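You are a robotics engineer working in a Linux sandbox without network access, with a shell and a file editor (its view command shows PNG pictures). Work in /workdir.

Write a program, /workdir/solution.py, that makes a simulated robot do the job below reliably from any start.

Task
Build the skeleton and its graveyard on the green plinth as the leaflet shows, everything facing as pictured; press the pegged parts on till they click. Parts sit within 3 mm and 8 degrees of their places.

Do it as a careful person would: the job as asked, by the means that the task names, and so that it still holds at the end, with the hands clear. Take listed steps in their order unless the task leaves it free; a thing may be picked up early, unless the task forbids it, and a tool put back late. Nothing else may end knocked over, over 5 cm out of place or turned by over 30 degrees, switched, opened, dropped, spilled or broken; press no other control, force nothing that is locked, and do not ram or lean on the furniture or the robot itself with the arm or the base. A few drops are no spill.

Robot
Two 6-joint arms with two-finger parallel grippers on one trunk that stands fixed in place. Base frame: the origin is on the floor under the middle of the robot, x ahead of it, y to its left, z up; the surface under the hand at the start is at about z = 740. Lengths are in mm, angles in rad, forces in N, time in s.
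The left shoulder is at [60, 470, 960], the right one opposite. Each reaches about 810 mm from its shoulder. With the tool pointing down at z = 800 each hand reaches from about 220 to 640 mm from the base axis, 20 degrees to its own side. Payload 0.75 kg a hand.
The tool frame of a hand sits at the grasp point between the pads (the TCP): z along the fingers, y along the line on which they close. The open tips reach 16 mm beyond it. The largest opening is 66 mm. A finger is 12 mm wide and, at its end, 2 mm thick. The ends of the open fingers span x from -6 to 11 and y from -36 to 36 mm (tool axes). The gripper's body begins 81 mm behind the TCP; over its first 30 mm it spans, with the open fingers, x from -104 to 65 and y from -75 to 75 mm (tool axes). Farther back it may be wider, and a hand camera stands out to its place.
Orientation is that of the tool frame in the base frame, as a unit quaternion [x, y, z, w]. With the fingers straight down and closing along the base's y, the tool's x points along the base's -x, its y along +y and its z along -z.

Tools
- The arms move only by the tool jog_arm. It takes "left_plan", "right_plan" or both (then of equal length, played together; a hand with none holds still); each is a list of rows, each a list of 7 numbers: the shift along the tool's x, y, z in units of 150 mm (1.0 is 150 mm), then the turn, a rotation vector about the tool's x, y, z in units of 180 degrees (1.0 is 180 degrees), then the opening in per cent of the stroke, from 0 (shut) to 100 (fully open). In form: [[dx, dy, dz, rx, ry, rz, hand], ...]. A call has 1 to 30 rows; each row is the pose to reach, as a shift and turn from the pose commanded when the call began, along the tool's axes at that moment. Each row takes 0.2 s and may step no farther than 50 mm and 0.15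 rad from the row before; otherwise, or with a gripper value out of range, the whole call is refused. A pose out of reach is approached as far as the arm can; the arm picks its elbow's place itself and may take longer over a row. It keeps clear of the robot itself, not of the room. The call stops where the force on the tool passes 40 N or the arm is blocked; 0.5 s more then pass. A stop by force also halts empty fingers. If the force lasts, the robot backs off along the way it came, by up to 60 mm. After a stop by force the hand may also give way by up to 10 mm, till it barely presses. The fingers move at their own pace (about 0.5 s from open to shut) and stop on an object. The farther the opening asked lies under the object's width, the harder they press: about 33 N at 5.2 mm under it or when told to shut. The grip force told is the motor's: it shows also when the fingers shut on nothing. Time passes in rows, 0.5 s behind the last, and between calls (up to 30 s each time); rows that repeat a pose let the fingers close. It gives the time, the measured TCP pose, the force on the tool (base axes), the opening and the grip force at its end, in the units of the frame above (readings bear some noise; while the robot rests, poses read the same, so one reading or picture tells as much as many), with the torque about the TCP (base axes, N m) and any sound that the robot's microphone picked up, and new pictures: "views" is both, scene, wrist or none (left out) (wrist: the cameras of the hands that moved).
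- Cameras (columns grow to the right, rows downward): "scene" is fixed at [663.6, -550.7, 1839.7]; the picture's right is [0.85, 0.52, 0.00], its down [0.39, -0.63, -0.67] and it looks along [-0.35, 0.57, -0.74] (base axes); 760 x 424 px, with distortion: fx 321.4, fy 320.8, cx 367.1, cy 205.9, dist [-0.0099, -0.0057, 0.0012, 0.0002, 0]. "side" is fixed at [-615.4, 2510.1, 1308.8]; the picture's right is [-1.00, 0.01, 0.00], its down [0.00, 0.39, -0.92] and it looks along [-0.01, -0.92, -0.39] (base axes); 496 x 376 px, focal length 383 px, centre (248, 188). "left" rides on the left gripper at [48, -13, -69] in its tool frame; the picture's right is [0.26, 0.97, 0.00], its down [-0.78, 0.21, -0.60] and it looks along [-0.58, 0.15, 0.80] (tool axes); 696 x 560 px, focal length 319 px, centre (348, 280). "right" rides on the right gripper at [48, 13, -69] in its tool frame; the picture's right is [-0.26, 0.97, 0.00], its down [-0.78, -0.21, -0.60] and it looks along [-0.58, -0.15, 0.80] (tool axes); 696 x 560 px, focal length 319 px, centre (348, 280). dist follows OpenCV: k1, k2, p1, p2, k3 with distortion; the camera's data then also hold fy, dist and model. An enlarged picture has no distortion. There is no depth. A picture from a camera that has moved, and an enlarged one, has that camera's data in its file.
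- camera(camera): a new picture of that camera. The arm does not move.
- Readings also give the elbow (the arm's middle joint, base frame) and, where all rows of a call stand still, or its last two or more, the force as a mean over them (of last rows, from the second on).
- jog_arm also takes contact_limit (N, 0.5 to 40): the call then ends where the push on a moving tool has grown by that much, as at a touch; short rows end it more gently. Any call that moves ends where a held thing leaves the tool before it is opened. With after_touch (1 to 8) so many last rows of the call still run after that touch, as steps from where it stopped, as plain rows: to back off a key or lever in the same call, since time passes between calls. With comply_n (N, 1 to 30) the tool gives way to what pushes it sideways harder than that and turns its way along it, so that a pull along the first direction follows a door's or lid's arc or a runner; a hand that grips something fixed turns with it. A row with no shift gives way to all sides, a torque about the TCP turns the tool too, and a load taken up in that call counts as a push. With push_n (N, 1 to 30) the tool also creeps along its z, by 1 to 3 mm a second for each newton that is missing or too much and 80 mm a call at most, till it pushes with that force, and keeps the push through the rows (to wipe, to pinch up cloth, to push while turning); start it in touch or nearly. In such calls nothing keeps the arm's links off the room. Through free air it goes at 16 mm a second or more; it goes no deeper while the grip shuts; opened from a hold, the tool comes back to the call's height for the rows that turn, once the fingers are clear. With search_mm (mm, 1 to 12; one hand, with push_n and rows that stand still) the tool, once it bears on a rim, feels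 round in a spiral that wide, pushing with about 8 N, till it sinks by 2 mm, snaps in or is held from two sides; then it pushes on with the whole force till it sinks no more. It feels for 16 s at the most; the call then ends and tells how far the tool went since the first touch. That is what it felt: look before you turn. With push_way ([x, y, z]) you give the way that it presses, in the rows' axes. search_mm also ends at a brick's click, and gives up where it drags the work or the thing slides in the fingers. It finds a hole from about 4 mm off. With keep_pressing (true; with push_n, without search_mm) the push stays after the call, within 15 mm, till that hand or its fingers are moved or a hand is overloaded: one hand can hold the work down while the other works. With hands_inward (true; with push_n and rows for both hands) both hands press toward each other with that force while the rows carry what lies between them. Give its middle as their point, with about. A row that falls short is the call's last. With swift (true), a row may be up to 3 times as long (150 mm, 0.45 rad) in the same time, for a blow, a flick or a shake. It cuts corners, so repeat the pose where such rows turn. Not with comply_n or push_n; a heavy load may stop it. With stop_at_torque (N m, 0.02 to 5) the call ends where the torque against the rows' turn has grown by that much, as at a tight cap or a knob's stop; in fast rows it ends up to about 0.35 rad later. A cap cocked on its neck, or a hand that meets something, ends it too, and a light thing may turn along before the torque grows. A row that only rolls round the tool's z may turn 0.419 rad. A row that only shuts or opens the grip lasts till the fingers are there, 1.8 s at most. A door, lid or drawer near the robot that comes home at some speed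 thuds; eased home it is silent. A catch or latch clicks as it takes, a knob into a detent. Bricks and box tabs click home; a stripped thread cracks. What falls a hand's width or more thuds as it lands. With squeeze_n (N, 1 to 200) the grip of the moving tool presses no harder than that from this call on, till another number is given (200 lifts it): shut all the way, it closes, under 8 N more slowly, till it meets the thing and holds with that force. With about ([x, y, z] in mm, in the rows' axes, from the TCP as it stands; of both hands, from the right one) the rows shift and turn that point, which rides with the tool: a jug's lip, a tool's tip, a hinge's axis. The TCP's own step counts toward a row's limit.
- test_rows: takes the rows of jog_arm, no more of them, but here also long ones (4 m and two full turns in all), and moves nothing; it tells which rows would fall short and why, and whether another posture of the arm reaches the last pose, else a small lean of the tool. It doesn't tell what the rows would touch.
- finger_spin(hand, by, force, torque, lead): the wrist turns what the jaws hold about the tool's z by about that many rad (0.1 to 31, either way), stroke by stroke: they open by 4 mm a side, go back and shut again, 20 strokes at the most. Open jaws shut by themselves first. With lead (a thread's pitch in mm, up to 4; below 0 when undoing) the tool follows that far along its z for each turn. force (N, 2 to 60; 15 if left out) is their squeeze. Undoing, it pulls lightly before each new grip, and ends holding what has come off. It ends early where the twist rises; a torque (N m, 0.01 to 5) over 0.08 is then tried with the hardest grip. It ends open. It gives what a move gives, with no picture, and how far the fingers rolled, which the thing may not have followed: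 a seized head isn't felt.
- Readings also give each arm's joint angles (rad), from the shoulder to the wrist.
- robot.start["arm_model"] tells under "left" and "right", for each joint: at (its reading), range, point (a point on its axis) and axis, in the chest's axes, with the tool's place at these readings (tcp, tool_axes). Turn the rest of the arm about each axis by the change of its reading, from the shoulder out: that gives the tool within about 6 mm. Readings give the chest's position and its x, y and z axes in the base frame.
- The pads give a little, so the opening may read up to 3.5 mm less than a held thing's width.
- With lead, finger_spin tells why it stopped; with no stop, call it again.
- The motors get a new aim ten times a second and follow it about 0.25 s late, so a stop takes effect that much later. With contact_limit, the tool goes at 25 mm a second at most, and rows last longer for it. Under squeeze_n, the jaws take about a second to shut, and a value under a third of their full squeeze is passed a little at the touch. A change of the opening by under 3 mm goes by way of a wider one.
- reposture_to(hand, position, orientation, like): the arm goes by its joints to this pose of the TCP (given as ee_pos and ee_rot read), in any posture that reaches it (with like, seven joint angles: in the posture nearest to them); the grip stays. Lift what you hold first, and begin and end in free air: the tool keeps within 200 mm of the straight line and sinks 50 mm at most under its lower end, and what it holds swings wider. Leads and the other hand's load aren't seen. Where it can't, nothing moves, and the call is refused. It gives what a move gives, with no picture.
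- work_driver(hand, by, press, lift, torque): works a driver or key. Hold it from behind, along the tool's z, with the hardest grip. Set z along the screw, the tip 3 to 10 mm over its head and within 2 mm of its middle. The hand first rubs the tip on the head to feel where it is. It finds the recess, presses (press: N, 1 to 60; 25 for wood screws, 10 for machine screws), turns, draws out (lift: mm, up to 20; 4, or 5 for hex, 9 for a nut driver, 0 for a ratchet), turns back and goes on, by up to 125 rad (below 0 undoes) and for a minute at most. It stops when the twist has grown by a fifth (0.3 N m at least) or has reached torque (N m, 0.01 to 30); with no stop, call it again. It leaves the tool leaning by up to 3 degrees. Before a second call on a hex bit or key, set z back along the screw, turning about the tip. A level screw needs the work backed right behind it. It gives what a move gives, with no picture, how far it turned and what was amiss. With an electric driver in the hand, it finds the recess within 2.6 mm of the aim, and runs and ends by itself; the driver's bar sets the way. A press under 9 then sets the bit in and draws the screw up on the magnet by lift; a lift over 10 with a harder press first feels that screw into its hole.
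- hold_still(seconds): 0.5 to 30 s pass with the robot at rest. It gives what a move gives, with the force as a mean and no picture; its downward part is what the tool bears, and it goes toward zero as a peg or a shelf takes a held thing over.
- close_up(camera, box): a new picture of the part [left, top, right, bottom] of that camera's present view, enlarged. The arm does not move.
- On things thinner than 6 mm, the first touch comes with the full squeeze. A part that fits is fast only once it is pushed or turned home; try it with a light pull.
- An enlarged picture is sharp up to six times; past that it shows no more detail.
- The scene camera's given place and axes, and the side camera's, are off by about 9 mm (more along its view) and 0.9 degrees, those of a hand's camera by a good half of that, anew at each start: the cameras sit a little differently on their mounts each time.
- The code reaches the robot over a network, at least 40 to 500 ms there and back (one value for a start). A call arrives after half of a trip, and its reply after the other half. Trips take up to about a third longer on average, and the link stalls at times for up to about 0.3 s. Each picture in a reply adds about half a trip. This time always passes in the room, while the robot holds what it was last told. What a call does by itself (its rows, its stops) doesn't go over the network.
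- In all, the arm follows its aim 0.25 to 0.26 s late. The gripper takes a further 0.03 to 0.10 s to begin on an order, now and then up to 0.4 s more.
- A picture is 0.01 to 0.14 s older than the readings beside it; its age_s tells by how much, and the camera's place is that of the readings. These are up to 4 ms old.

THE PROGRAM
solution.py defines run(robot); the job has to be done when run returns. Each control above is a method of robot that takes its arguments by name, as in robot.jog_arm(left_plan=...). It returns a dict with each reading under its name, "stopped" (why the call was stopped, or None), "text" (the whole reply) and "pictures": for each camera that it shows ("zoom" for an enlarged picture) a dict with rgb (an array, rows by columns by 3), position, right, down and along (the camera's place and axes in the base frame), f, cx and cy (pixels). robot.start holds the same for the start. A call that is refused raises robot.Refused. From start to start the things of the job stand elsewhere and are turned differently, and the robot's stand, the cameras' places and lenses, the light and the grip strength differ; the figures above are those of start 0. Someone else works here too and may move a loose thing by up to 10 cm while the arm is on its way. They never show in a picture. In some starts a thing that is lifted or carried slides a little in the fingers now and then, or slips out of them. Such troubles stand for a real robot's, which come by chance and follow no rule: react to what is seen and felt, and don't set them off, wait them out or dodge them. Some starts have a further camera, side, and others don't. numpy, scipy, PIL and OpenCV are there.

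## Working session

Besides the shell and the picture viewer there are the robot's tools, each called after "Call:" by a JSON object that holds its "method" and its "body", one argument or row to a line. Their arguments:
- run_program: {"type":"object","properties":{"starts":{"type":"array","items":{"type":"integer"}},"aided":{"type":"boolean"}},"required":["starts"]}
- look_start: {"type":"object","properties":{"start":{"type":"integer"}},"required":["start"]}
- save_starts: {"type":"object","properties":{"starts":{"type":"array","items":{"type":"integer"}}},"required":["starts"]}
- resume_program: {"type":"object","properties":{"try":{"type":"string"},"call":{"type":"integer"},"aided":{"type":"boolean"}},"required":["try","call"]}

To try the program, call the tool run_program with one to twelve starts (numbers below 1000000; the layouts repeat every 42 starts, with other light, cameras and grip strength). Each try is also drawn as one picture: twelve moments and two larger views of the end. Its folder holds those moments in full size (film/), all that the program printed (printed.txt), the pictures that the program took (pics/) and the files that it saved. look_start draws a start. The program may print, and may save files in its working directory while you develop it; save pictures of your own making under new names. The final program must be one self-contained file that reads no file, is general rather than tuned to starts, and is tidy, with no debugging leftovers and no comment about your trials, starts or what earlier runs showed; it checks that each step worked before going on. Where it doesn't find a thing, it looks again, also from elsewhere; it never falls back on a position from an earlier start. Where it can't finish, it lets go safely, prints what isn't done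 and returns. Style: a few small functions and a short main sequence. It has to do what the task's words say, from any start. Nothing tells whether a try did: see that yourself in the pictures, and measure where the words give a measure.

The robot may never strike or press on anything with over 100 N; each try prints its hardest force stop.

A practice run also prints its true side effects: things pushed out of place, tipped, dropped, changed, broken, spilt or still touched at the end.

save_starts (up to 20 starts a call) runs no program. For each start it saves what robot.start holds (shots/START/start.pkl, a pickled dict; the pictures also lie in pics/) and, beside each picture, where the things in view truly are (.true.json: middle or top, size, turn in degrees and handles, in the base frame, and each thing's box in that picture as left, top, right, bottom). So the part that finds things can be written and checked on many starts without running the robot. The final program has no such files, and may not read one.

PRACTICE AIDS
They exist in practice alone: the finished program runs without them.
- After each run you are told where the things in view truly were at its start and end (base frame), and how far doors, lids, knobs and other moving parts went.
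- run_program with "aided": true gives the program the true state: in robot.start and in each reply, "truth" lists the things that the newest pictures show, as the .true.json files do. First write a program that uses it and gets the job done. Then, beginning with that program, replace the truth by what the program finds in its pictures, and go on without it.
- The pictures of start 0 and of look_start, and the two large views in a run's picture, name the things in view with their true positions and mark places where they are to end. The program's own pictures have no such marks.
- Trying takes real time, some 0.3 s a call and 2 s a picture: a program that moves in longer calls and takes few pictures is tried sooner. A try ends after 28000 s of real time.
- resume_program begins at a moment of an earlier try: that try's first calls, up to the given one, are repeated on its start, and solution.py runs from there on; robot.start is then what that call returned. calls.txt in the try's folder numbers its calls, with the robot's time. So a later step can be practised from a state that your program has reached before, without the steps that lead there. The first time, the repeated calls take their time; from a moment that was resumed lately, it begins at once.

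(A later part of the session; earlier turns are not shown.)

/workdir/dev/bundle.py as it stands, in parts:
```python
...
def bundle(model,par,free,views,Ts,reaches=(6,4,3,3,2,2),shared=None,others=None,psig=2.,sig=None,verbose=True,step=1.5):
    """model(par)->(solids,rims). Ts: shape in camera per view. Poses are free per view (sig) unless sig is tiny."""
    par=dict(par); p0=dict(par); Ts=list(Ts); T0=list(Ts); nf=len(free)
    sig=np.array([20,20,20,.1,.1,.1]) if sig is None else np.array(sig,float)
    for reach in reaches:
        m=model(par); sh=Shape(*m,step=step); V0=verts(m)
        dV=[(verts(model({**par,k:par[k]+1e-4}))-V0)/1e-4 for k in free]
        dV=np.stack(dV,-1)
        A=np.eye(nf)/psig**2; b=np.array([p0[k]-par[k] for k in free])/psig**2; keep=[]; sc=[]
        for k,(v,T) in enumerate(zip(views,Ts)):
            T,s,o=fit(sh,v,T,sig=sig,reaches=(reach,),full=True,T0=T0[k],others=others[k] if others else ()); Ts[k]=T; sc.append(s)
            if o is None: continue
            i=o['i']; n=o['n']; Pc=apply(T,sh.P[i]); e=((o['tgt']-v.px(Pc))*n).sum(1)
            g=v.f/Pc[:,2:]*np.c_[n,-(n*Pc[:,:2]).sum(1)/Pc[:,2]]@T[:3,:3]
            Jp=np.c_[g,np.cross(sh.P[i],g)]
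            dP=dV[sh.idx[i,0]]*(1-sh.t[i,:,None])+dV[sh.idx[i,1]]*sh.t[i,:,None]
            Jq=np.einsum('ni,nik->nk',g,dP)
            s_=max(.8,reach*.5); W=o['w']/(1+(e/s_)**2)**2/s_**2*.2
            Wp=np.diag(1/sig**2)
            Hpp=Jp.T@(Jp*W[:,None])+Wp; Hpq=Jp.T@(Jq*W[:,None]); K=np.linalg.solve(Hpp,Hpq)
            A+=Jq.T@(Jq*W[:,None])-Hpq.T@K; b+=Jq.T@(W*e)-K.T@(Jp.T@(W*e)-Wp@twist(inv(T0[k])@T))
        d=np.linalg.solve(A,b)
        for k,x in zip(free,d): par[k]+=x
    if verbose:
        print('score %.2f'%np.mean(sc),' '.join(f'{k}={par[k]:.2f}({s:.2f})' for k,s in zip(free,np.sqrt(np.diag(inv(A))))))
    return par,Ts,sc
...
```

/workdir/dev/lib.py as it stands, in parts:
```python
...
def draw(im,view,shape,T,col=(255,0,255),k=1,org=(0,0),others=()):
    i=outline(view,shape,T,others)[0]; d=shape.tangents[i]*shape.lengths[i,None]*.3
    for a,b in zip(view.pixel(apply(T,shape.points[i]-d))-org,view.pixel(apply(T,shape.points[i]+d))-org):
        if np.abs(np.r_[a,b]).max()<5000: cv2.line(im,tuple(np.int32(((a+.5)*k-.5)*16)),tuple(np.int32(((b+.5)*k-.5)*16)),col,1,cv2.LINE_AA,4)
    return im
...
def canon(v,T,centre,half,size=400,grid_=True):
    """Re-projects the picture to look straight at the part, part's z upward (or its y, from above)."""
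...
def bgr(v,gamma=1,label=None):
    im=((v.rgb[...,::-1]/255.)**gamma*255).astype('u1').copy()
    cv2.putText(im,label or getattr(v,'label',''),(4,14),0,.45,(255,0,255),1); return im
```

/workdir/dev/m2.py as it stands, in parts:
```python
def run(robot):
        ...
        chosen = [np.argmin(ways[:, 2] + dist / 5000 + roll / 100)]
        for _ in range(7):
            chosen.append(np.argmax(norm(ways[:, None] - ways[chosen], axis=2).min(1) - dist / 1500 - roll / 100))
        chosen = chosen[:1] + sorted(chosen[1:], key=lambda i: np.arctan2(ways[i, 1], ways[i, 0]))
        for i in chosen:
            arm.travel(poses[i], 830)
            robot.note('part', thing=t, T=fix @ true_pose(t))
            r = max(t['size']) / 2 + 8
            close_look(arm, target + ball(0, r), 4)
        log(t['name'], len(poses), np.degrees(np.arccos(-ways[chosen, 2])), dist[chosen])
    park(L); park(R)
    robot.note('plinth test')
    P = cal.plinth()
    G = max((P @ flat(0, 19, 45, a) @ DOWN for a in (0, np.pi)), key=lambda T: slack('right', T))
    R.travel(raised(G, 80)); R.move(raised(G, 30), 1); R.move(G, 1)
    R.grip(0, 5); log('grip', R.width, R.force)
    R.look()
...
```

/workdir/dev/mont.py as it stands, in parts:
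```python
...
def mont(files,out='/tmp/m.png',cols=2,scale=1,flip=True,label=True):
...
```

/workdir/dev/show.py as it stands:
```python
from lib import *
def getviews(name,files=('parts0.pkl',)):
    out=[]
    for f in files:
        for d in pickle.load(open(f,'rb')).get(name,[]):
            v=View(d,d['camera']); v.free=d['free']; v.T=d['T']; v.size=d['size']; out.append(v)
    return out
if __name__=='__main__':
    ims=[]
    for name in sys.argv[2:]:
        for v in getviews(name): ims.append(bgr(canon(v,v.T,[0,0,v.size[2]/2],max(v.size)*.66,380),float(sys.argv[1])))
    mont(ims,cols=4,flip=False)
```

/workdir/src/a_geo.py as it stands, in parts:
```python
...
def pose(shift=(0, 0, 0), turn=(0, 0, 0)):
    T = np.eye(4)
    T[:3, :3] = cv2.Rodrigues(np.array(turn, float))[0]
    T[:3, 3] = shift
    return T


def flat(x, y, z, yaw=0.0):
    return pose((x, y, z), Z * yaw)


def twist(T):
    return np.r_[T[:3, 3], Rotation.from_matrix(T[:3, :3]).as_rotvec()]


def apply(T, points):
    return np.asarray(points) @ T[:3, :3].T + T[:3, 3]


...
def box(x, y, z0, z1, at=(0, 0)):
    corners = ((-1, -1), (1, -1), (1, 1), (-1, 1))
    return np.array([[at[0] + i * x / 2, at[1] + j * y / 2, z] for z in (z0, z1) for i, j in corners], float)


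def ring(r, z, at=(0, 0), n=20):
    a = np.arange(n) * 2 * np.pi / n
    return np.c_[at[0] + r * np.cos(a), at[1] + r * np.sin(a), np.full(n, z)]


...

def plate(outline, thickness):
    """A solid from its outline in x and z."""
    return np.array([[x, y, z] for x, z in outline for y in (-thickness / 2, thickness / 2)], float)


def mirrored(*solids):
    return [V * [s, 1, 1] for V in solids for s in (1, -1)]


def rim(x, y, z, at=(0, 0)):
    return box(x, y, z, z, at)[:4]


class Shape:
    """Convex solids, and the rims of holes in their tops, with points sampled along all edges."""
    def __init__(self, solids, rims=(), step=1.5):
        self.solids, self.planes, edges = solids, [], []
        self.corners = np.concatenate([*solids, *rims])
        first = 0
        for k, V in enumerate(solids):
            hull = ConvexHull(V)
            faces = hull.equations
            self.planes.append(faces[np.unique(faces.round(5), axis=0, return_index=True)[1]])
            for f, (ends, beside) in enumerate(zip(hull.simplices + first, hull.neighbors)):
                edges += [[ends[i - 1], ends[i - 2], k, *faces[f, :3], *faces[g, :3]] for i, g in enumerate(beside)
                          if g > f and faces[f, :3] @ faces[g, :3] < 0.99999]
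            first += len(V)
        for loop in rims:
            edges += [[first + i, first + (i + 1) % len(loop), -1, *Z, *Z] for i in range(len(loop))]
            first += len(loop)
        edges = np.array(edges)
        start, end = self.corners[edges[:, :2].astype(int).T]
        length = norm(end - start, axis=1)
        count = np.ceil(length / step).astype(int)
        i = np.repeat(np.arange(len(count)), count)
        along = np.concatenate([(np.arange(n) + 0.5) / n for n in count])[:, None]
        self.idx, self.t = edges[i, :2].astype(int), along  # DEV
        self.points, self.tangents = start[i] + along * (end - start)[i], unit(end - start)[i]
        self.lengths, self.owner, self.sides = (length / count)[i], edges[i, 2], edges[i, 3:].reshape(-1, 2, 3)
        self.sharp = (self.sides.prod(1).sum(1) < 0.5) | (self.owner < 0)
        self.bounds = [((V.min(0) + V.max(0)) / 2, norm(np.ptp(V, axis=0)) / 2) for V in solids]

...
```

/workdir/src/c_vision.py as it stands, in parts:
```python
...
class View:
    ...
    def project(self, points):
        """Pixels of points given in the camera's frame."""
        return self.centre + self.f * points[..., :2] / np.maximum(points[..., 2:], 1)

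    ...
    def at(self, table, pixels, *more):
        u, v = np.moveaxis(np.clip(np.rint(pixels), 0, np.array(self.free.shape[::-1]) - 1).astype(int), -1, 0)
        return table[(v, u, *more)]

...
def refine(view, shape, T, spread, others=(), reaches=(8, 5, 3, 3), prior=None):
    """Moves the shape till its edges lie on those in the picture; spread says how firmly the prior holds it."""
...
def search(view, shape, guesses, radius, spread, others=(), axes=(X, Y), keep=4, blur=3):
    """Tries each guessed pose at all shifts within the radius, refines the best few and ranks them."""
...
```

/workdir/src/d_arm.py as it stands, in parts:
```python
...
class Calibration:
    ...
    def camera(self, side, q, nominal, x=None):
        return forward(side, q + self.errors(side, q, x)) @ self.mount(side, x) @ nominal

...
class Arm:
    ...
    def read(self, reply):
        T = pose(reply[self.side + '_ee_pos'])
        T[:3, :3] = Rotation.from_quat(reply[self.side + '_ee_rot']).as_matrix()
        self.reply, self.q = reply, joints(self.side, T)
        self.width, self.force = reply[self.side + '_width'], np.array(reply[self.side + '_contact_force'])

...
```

View /tmp/m.png

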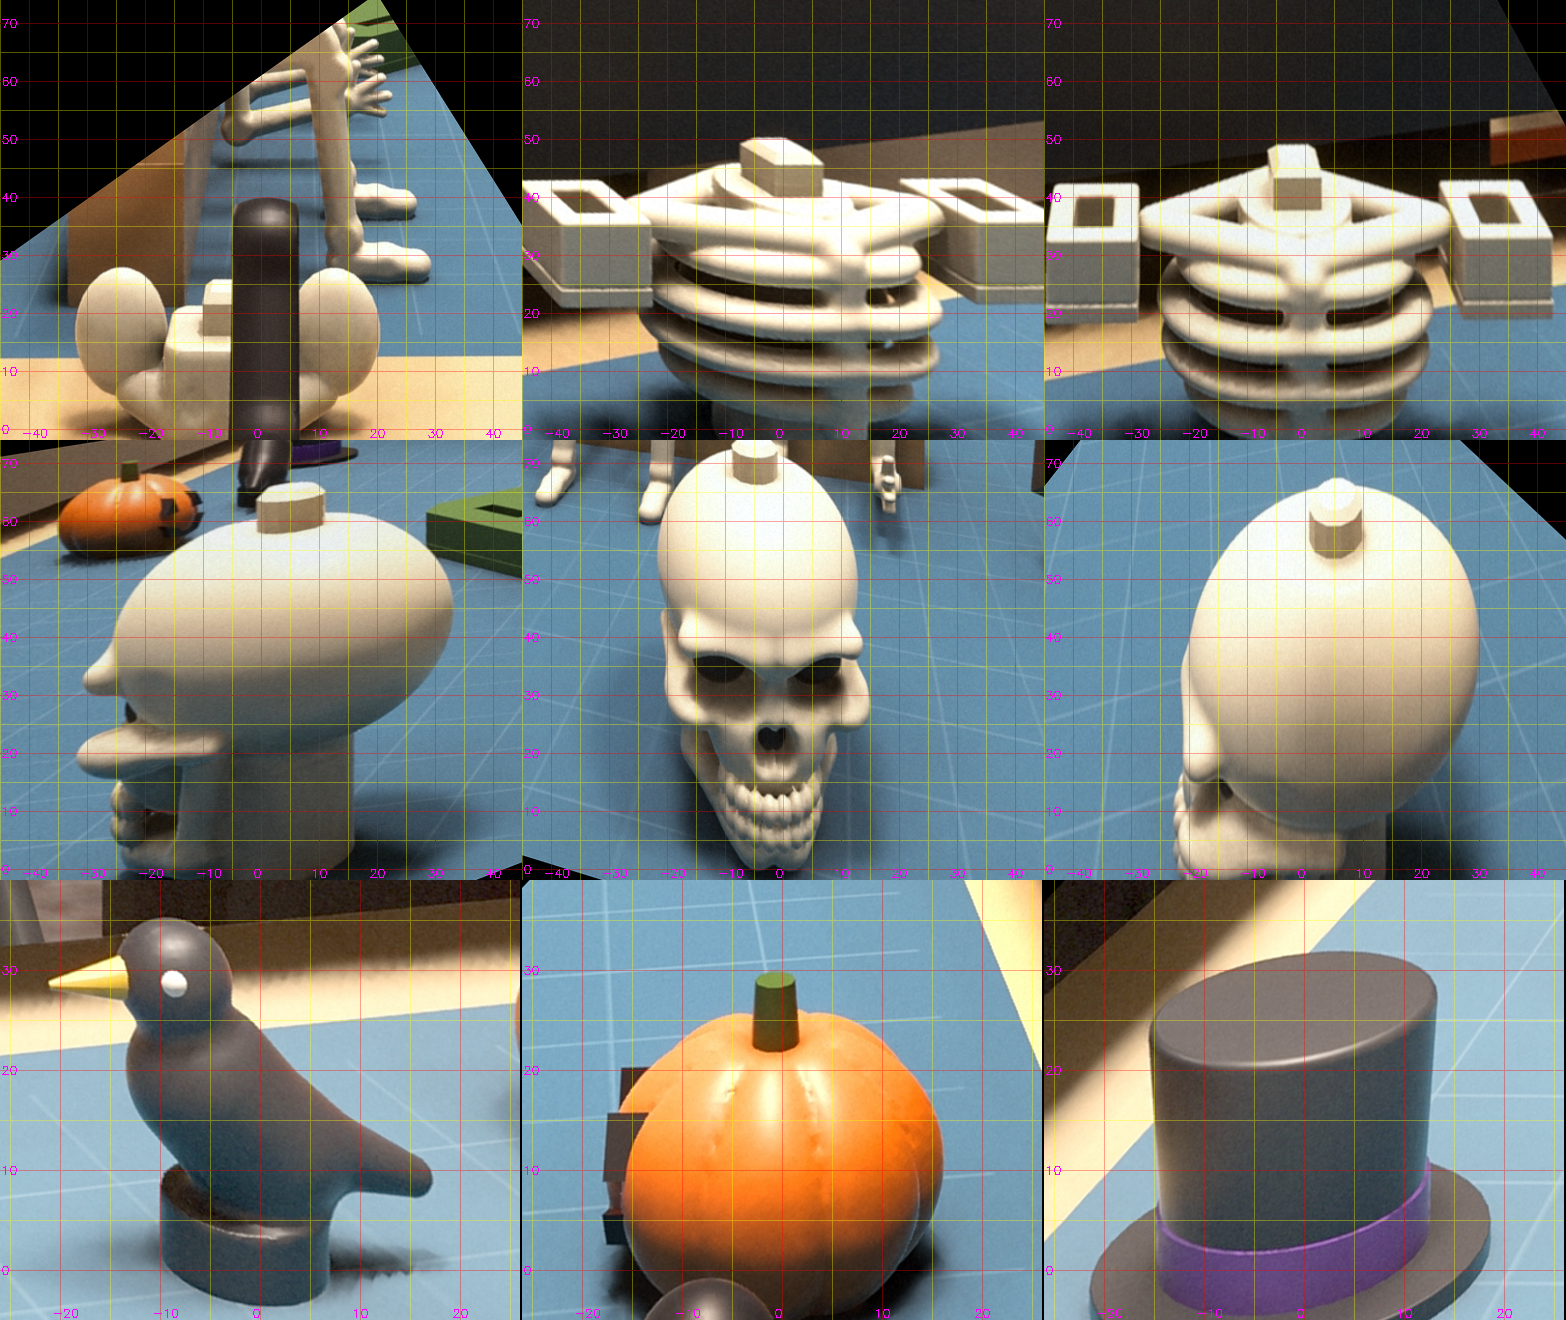

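```bash
cd /workdir; python - <<'E'
p='/workdir/src/a_geo.py'; s=open(p).read()
a=s.index('def ring('); b=s.index('def plate(')
s=s[:a]+'''def ring(r, z, at=(0, 0), n=24):
    a = np.arange(n) * 2 * np.pi / n
    return np.c_[np.c_[np.cos(a), np.sin(a)] * r + at, np.full(n, z)]


def drum(r0, r1, z0, z1, at=(0, 0), n=24):
    return np.r_[ring(r0, z0, at, n), ring(r1, z1, at, n)]


def disc(radii, z, edge):
    """A round or oval disc with a rounded edge."""
    return np.concatenate([ring(np.array(radii) - edge * (1 - np.cos(a)), z + edge * np.sin(a), n=28)
                           for a in rad([-80, -40, 0, 40, 80])])


def peg(width, z0, z1, at=(0, 0), bevel=1.3):
    return np.r_[box(width, width, z0, z1 - 1.5, at), box(width - 2 * bevel, width - 2 * bevel, z1, z1, at)]


def ball(centre, radii, lean=0.0):
    n = int(np.clip(14 * np.round(np.max(radii)), 40, 260))
    k = np.arange(n) + 0.5
    z = 1 - 2 * k / n
    s = np.sqrt(1 - z * z)
    sphere = np.c_[s * np.cos(2.39996 * k), s * np.sin(2.39996 * k), z] * (1 + 2 / n)
    return apply(pose(centre, Y * rad(lean)), sphere * radii)


def rod(a, b, r, r1=None):
    return np.r_[ball(a, r), ball(b, r1 or r)]


def bone(*joints):
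    """A piece of a flat-sided bone round the circles (x, z, radius)."""
    return np.concatenate([ball((x, 0, z), r) for x, z, r in joints]).clip([-99, -4, -99], [99, 4, 99])


'''+s[b:]
s=s.replace('''def plate(outline, thickness):
    """A solid from its outline in x and z."""
    return np.array([[x, y, z] for x, z in outline for y in (-thickness / 2, thickness / 2)], float)
''','''def plate(half, thickness, at=(0, 0)):
    """A flat solid from the right half of its outline in x and z."""
    return np.unique([[at[0] + s * x, at[1] + t * thickness / 2, z] for x, z in half for s in (-1, 1) for t in (-1, 1)], axis=0)
''')
s=s.replace("    return np.unique([[at[0] + s * x, at[1] + t * thickness / 2, z] for x, z in half for s in (-1, 1) for t in (-1, 1)], axis=0)","    return np.array([[at[0] + s * x, at[1] + t * thickness / 2, z] for x, z in half for s in (-1, 1) for t in (-1, 1)])")
open(p,'w').write(s)
p='/workdir/src/e_survey.py'; s=open(p).read()
open(p,'w').write(s)
E
cd dev; sed -i 's/target + ball(0, r)/ball(target, r)/' m2.py
cat > fitm.py <<'E'
from show import *
import re
def parse(src):
    """numbers written ~12.5 are free; ~a=12.5 names one and ~a reuses it"""
    names={}; vals=[]
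    def sub(m):
        nm,val=m.group(1),m.group(2)
        if val is None: return f'p[{names[nm]}]'
        vals.append(float(val))
        if nm: names[nm]=len(vals)-1
        return f'p[{len(vals)-1}]'
    code=re.sub(r'~(?:([a-z]\w*)=?)?(-?\d+\.?\d*)?',sub,src); return code,np.array(vals)
def build(code,p):
    m=eval('('+code+')',{**globals(),'p':p}); return m if isinstance(m,tuple) else (m,[])
def bundle(src,views,Ts,reaches=(8,6,4,3,3,2),sig=(2.5,2.5,2.5,.015,.015,.015),psig=1.,step=1.,others=None):
    code,p=parse(src); p0=p.copy(); Ts=list(Ts); T0=list(Ts); sig=np.array(sig,float)
    verts=lambda m:np.concatenate([*m[0],*m[1]])
    for it,reach in enumerate(reaches):
        m=build(code,p); sh=Shape(*m,step=step); V0=verts(m)
        dV=np.stack([(verts(build(code,p+1e-5*e))-V0)/1e-5 for e in np.eye(len(p))],-1)
        A=np.eye(len(p))/psig**2; b=(p0-p)/psig**2; sc=[]
        for k,v in enumerate(views):
            oth=others[k] if others else ()
            if it==0:
                f=search(v,sh,[Ts[k]],5,sig,oth,axes=v.camera[:3,:2].T,keep=2,blur=5)[0]; Ts[k]=T0[k]=f.T
            f=refine(v,sh,Ts[k],sig,oth,(reach,),T0[k]); Ts[k]=T=f.T; sc.append(f.score)
            if f.information is None: continue
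            o=f.dev; i=o['i']; n=o['n']; S=inv(v.camera)@T; Pc=apply(S,sh.points[i]); e=((o['tgt']-v.project(Pc))*n).sum(1)
            g=v.f/Pc[:,2:]*np.c_[n,-(n*Pc[:,:2]).sum(1)/Pc[:,2]]@S[:3,:3]
            Jp=np.c_[g,np.cross(sh.points[i],g)]
            Jq=np.einsum('ni,nik->nk',g,dV[sh.idx[i,0]]*(1-sh.t[i,:,None])+dV[sh.idx[i,1]]*sh.t[i,:,None])
            s_=max(.8,reach*.5); W=o['w']/(1+(e/s_)**2)**2/s_**2*.2; Wp=np.diag(1/sig**2)
            Hpp=Jp.T@(Jp*W[:,None])+Wp; Hpq=Jp.T@(Jq*W[:,None]); K=np.linalg.solve(Hpp,Hpq)
            A+=Jq.T@(Jq*W[:,None])-Hpq.T@K; b+=Jq.T@(W*e)-K.T@(Jp.T@(W*e)-Wp@twist(inv(T0[k])@T))
        p=p+np.linalg.solve(A,b)
    k=iter(p); out=re.sub(r'~([a-z]\w*=)?(-?\d+\.?\d*)',lambda m:'~'+(m.group(1) or '')+'%.1f'%next(k),src)
    return out,Shape(*build(code,p),step=step),Ts,sc
def fitpart(name,src,origin,use=None,show=(0,1,2,3),gamma=1,files=('parts0.pkl',),k=5.5,**kw):
    raw=getviews(name,files); raw=[v for i,v in enumerate(raw) if use is None or i in use]
    half=max(raw[0].size)*.62+6; size=int(2*half*k)
    views=[canon(v,v.T,[0,0,v.size[2]/2],half,size) for v in raw]
    for v in views: v.free[:4]=v.free[-4:]=v.free[:,:4]=v.free[:,-4:]=0
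    out,sh,Ts,sc=bundle(src,views,[v.T@origin for v in raw],**kw)
    print(name,np.array(sc),'\n',out,'\n offset',np.mean([twist(inv(v.T)@T) for v,T in zip(raw,Ts)],0),'bbox',sh.corners.min(0),sh.corners.max(0))
    return [draw(cv2.resize(bgr(views[i],gamma),(380,380),interpolation=cv2.INTER_CUBIC),views[i],sh,Ts[i],k=380/size) for i in show]
E
cat > f1.py <<'E'
from fitm import *
ims=[]
ims+=fitpart('gravestone',"[plate([(~a=19,0),(~a,~37.5),(~16,~45),(~8,52)],~8),peg(~6,52,~58,bevel=~1.2)]",flat(0,0,9),use=(0,1,2,3,4,5,7),show=(0,2,3,5))
ims+=fitpart('grave cross',"[box(~30,~t=8,0,~6),box(~11,~t,~6,63),box(~38,~t,~39,~49),apply(pose((0,0,~44),X*np.pi/2),drum(~r=12,~r,-~h=2.5,~h))]",flat(0,0,9),show=(0,2,4,5))
ims+=fitpart('picket fence',"[box(~w=48,~t=6,0,~5),box(~w,~t,~22,~26)]+[plate([(~p=2,~5),(~p,~31),(0.2,~37)],~t,(x*~10,0)) for x in range(-2,3)]",flat(0,0,9),show=(0,3,4,7),gamma=.6)
ims+=fitpart('toy candle',"[drum(~r=5.6,~r,0,32),ball((0,0,~38.5),(~f=3.1,~f,~6.5))]",flat(0,0,9),show=(0,2,4,7))
mont(ims,cols=4,flip=False)
E
rm /tmp/m.png; time python f1.py
```

```text
gravestone [0.71 0.83 0.81 0.74 0.79 0.79 0.75] 
 [plate([(~a=19.0,0),(~a,~38.4),(~16.1,~45.8),(~7.7,52)],~8.0),peg(~5.3,52,~58.1,bevel=~1.3)] 
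 offset [ 1.2  -1.24  7.02 -0.   -0.   -0.01] bbox [-19.    -3.98   0.  ] [19.    3.98 58.14]
grave cross [0.65 0.7  0.65 0.47 0.57 0.62 0.65 0.72] 
 [box(~29.8,~t=7.9,0,~6.5),box(~10.7,~t,~6.3,63),box(~37.9,~t,~38.8,~49.3),apply(pose((0,0,~44.1),X*np.pi/2),drum(~r=12.1,~r,-~h=2.5,~h))] 
 offset [ 1.26 -2.27  6.2  -0.    0.   -0.01] bbox [-18.93  -3.96   0.  ] [18.93  3.96 63.  ]
picket fence [0.76 0.82 0.71 0.71 0.66 0.71 0.7  0.73] 
 [box(~w=48.2,~t=6.0,0,~5.1),box(~w,~t,~22.0,~26.0)]+[plate([(~p=2.0,~5.2),(~p,~30.9),(0.2,~36.0)],~t,(x*~10.0,0)) for x in range(-2,3)] 
 offset [ 0.13 -1.93  8.17 -0.    0.   -0.01] bbox [-24.08  -3.01   0.  ] [24.08  3.01 36.02]Traceback (most recent call last):
  File "/workdir/dev/f1.py", line 6, in <module>
    ims+=fitpart('toy candle',"[drum(~r=5.6,~r,0,32),ball((0,0,~38.5),(~f=3.1,~f,~6.5))]",flat(0,0,9),show=(0,2,4,7))
         ~~~~~~~^^^^^^^^^^^^^^^^^^^^^^^^^^^^^^^^^^^^^^^^^^^^^^^^^^^^^^^^^^^^^^^^^^^^^^^^^^^^^^^^^^^^^^^^^^^^^^^^^^^^^
  File "/workdir/dev/fitm.py", line 43, in fitpart
    out,sh,Ts,sc=bundle(src,views,[v.T@origin for v in raw],**kw)
                 ~~~~~~^^^^^^^^^^^^^^^^^^^^^^^^^^^^^^^^^^^^^^^^^^
  File "/workdir/dev/fitm.py", line 20, in bundle
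    dV=np.stack([(verts(build(code,p+1e-5*e))-V0)/1e-5 for e in np.eye(len(p))],-1)
                  ~~~~~~~~~~~~~~~~~~~~~~~~~~~^~~
ValueError: operands could not be broadcast together with shapes (146,3) (132,3) 

real	0m2.395s
user	0m2.357s
sys	0m0.341s
```

View /tmp/m.png

```text
The path /tmp/m.png does not exist. Please provide a valid path.
```

```bash
cd /workdir; sed -i 's/n = int(np.clip(14 \* np.round(np.max(radii)), 40, 260))/n = int(np.clip(40 * np.max(radii) ** 0.7, 40, 320))/' src/a_geo.py; cd dev; cat > f2.py <<'E'
from fitm import *
ims=[]
ims+=fitpart('toy candle',"[drum(~r=5.6,~r,0,32),ball((0,0,~38.5),(~f=3.1,~f,~6.5))]",flat(0,0,9),show=(0,2))
ims+=fitpart('top hat',"[drum(~b=19,~b,0,~2),drum(~12.5,~13.5,2,26),drum(~c=13.2,~c,2,~7)]",flat(0,0,0),show=(2,5),gamma=.6)
ims+=fitpart('leg bone',"[bone((0,~6,~5.3)),bone((2,~6,~3.8),(34,~9,~3.8)),bone((~34,~9.5,~5)),bone((~38,~4.5,~4.3)),bone((~36.5,4,~3.4),(~40.5,-30,~3.3)),bone((~40.5,~-29.5,~4)),bone((~40.5,~-36,~4),(~55.5,~-36.5,~3.3)),box(9,5,-8,2)]",flat(-27,0,40),show=(0,2,3,6),others=None)
ims+=fitpart('arm bone',"[bone((0,~6,~5.2)),bone((2,~5.5,~4),(12,~5,~4)),bone((~13,~4.5,~4.5)),bone((~13.3,3,~3.3),(~15.7,-30,~3.2)),bone((~15.7,~-30.5,~3.8)),bone((16,~-30.2,~2.9),(42,~-21.6,~2.8)),bone((~42.1,~-21.6,~3.8))]+[bone((43.5,-20.5,1.5),(x,z,1.4)) for x,z in ((~45.3,~-10.4),(~52,~-13.4),(~53.9,~-18.3),(~52.7,~-22.9))]+[box(9,5,-8,2)]",flat(-26,0,36)@pose(turn=Y*rad(4)),show=(0,3,4,7))
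ims+=fitpart('backbone',"[disc((~r=10,~r),~z=3.7+k*~d=7.2,~e=2.6) for k in range(4)]+[peg(~9,~29,36,bevel=~1.3),drum(~c=7.5,~c,0,28)]",flat(0,0,0),show=(0,1,3,6))
mont(ims,cols=4,flip=False)
E
rm -f /tmp/m.png; time python f2.py
```

```text
toy candle [0.93 0.83 0.64 0.82 0.77 0.84 0.78 0.81] 
 [drum(~r=6.1,~r,0,32),ball((0,0,~38.0),(~f=2.9,~f,~6.5))] 
 offset [ 0.   -2.11  9.18 -0.    0.    0.  ] bbox [-6.08 -6.08  0.  ] [ 6.08  6.08 44.55]
top hat [0.73 0.8  0.81 0.77 0.8  0.8  0.82 0.79] 
 [drum(~b=18.9,~b,0,~2.0),drum(~12.2,~13.4,2,26),drum(~c=12.8,~c,2,~7.7)] 
 offset [0.09 3.83 0.38 0.   0.   0.  ] bbox [-18.95 -18.95   0.  ] [18.95 18.95 26.  ]
leg bone [0.82 0.44 0.53 0.56 0.36 0.36 0.46 0.45] 
 [bone((0,~5.8,~5.3)),bone((2,~5.9,~4.2),(34,~9.0,~3.9)),bone((~34.3,~9.6,~5.3)),bone((~38.0,~4.6,~4.4)),bone((~36.2,4,~3.8),(~40.3,-30,~3.3)),bone((~40.5,~-29.7,~4.2)),bone((~40.7,~-35.6,~4.3),(~55.4,~-36.6,~3.5)),box(9,5,-8,2)] 
 offset [-29.7    0.25  40.98  -0.     0.    -0.  ] bbox [ -5.41  -4.   -40.18] [58.95  4.   14.97]
arm bone [0.57 0.36 0.36 0.55 0.46 0.44 0.41 0.47] 
 [bone((0,~6.0,~5.3)),bone((2,~5.9,~4.1),(12,~4.9,~4.0)),bone((~12.9,~4.2,~4.6)),bone((~13.0,3,~3.4),(~15.9,-30,~3.2)),bone((~15.5,~-30.3,~4.0)),bone((16,~-29.9,~3.6),(42,~-21.5,~2.9)),bone((~42.0,~-21.3,~4.1))]+[bone((43.5,-20.5,1.5),(x,z,1.4)) for x,z in ((~45.4,~-11.2),(~52.3,~-14.0),(~54.2,~-18.5),(~53.1,~-22.9))]+[box(9,5,-8,2)] 
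 offset [-26.42   0.26  37.19   0.     0.07  -0.01] bbox [ -5.39  -4.   -34.33] [55.6   4.   11.35]
backbone [0.68 0.6  0.63 0.48 0.61 0.42 0.56 0.57] 
 [disc((~r=9.9,~r),~z=3.7+k*~d=7.5,~e=2.6) for k in range(4)]+[peg(~8.1,~28.9,36,bevel=~1.3),drum(~c=6.9,~c,0,28)] 
 offset [-3.78  2.51 -0.48  0.   -0.   -0.  ] bbox [-9.88 -9.88  0.  ] [ 9.88  9.88 36.  ]
real	0m4.392s
user	0m4.378s
sys	0m0.293s
```

View /tmp/m.png

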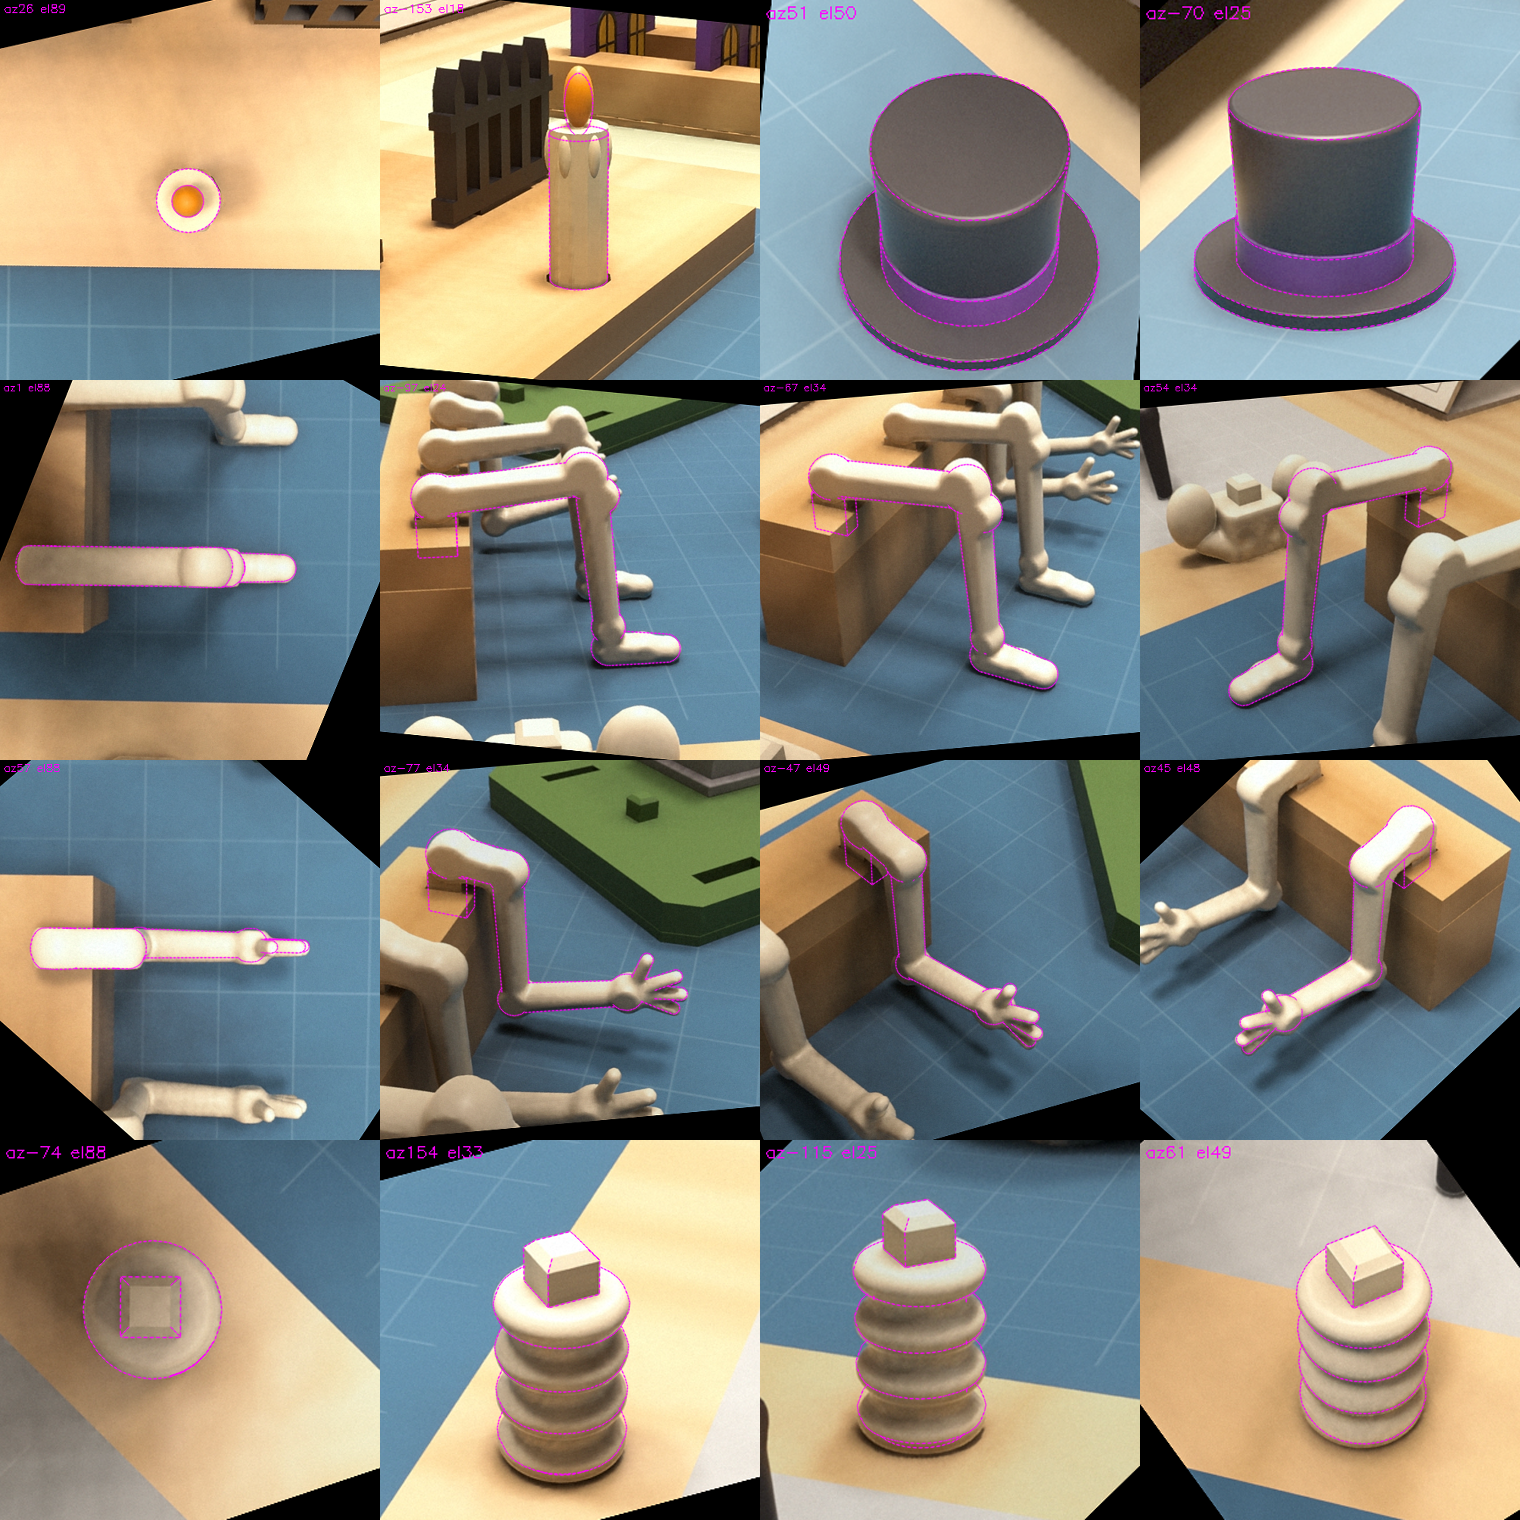

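```bash
cd /workdir; sed -i 's/self.sides.prod(1).sum(1) < 0.5/self.sides.prod(1).sum(1) < 0.72/; s/box(width, width, z0, z1 - 1.5, at)/box(width, width, z0, z1 - bevel, at)/' src/a_geo.py; python - <<'E'
p='/workdir/src/a_geo.py'; s=open(p).read()
s=s.replace('''def ball(''','''def block(x, y, z0, z1, at=(0, 0), r=2.0):
    """A box with rounded upright edges."""
    return np.concatenate([drum(r, r, z0, z1, corner[:2], 12) for corner in rim(x - 2 * r, y - 2 * r, 0, at)])


def ball(''')
s=s.replace('''def mirrored(''','''def spun(solid, count):
    return [apply(pose(turn=Z * 2 * np.pi * k / count), solid) for k in range(count)]


def mirrored(''')
open(p,'w').write(s)
E
cd dev; cat > f3.py <<'E'
from fitm import *
ims=[]
ims+=fitpart('pelvis',"[block(~20,~18.6,0,~h=17,r=3),peg(~8,~h,24),*mirrored(ball((~18.7,0,~16.7),(~7.8,~4.9,~10.2)),np.r_[ball((~17,0,~8.5),~3.5),ball((~8,0,~5),(4,~8,4.8))])]",flat(0,0,0),use=(0,1,3,4,5,6,7),show=(0,2,5,6))
ims+=fitpart('ribcage',"[drum(~r=9,~r,0,~h=44),peg(~8,~h,51),*mirrored(box(~15,~15,~28,~t=42,(~x=34,0))),*[rod((0,s*~11.5,~41),(u*~24,0,~39.5),~3) for s in (1,-1) for u in (1,-1)],*[rod((0,s*~13.5,~13),(0,s*~13,~39),~2.8) for s in (1,-1)],disc((~19,~14.5),~13,~e=2.3),disc((~23,~16),~20,~e),disc((~23.5,~16),~27,~e),disc((~21,~14.5),~34,~e)],mirrored(rim(~6.2,~10.2,~t,(~x,0)))",flat(0,0,0),show=(0,1,2,5))
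ims+=fitpart('grinning skull',"[drum(~r=9.5,~r,0,25),ball((0,~0.5,~41),(~19.3,~24,~19.5)),np.r_[drum(~p=4.5,~p,59,~64.7,n=12),ring(~3.2,66,n=12)],*mirrored(rod((~13.5,~-19.5,~36),(~2,~-22.5,~35),~2.6),rod((~15,~-19,~23.5),(~17.5,~-4,~24),~2.6),rod((~14,~-6,~20),(~13,~-8,~5),~2.3),rod((~13,~-8,~4),(~3,~-22,~3),~2.8)),ball((0,~-17,~13),(~10.5,~10,~11))]",flat(0,2,0),show=(0,3,4,6))
ims+=fitpart('raven',"[drum(~r=8,~r,0,~7),ball((~-1,0,~17),(~13,~7,~7),~45),ball((~-6.5,0,~29.3),~5.6),rod((~-12,0,~29),(~-18.5,0,~28.7),~1.9,0.4),rod((~6,0,~12),(~15.5,0,~9),~3.5,~1.7)]",flat(0,0,0),show=(0,1,4,6),gamma=.6)
mont(ims,cols=4,flip=False)
ims=fitpart('grinning pumpkin',"[*spun(ball((~8,0,~11.5),(~8.8,~8.3,~11.6)),8),drum(~2.4,~1.9,22,29),*mirrored(plate([(~3,~12),(0.1,~18.5)],8,(~6,~-13.3))),plate([(~9,~8),(~5,~3.5)],8,(0,~-13.3))]",flat(0,0,0),show=(0,1,3,7))
mont(ims,cols=4,flip=False,out='/tmp/m1.png')
E
rm -f /tmp/m.png /tmp/m1.png; time python f3.py
```

```text
pelvis [0.69 0.69 0.7  0.69 0.63 0.68 0.63] 
 [block(~20.1,~18.3,0,~h=17.0,r=3),peg(~8.0,~h,24),*mirrored(ball((~18.4,0,~16.4),(~7.8,~4.9,~10.8)),np.r_[ball((~17.1,0,~8.6),~3.6),ball((~7.9,0,~5.1),(4,~7.8,4.8))])] 
 offset [-3.96  0.76 -0.33  0.   -0.   -0.01] bbox [-26.31  -9.16   0.  ] [26.31  9.16 27.17]
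ribcage [0.71 0.57 0.53 0.65 0.64 0.68 0.73 0.56] 
 [drum(~r=9.5,~r,0,~h=44.0),peg(~8.1,~h,51),*mirrored(box(~14.9,~14.9,~28.3,~t=41.8,(~x=34.1,0))),*[rod((0,s*~11.0,~40.3),(u*~23.9,0,~39.2),~3.1) for s in (1,-1) for u in (1,-1)],*[rod((0,s*~13.5,~12.9),(0,s*~12.5,~38.6),~2.8) for s in (1,-1)],disc((~19.2,~14.2),~13.8,~e=2.2),disc((~22.9,~16.3),~20.6,~e),disc((~23.4,~16.5),~28.0,~e),disc((~20.7,~14.7),~33.4,~e)],mirrored(rim(~6.7,~8.7,~t,(~x,0))) 
 offset [-2.54  3.11 -2.41  0.   -0.   -0.01] bbox [-41.52 -16.51   0.  ] [41.52 16.51 51.  ]
grinning skull [0.72 0.64 0.52 0.34 0.47 0.42 0.3  0.44] 
 [drum(~r=9.5,~r,0,25),ball((0,~0.4,~41.0),(~19.5,~24.3,~19.6)),np.r_[drum(~p=4.5,~p,59,~64.4,n=12),ring(~3.2,66,n=12)],*mirrored(rod((~13.5,~-19.3,~35.7),(~2.0,~-22.3,~35.2),~2.7),rod((~15.0,~-19.0,~23.3),(~17.6,~-4.0,~24.2),~2.5),rod((~14.2,~-5.9,~20.0),(~13.0,~-7.9,~5.0),~2.3),rod((~12.8,~-7.9,~3.9),(~3.0,~-21.7,~3.1),~2.7)),ball((0,~-16.7,~12.6),(~10.7,~9.8,~11.2))] 
 offset [-0.04  4.48  1.52 -0.   -0.   -0.01] bbox [-20.13 -26.5    0.  ] [20.13 24.78 66.  ]
raven [0.68 0.62 0.62 0.64 0.68 0.62 0.6  0.61] 
 [drum(~r=8.0,~r,0,~6.8),ball((~-1.1,0,~16.6),(~13.3,~7.7,~6.9),~45.0),ball((~-6.9,0,~28.9),~5.5),rod((~-11.9,0,~28.8),(~-18.9,0,~28.3),~2.0,0.4),rod((~6.2,0,~12.2),(~15.6,0,~9.1),~4.2,~2.1)] 
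 offset [-0.43  1.99 -0.39  0.   -0.    0.  ] bbox [-19.3   -7.96   0.  ] [17.76  7.96 34.47]
grinning pumpkin [0.72 0.49 0.6  0.59 0.72 0.41 0.52 0.4 ] 
 [*spun(ball((~7.6,0,~11.3),(~9.2,~9.3,~11.2)),8),drum(~2.3,~2.0,22,29),*mirrored(plate([(~3.1,~11.5),(0.1,~18.2)],8,(~5.9,~-13.0))),plate([(~9.1,~7.4),(~4.7,~3.1)],8,(0,~-13.2))] 
 offset [ 2.55 -0.79 -0.64  0.    0.   -0.  ] bbox [-16.84 -17.17   0.05] [16.84 16.84 29.  ]
real	0m7.397s
user	0m11.657s
sys	0m0.363s
```

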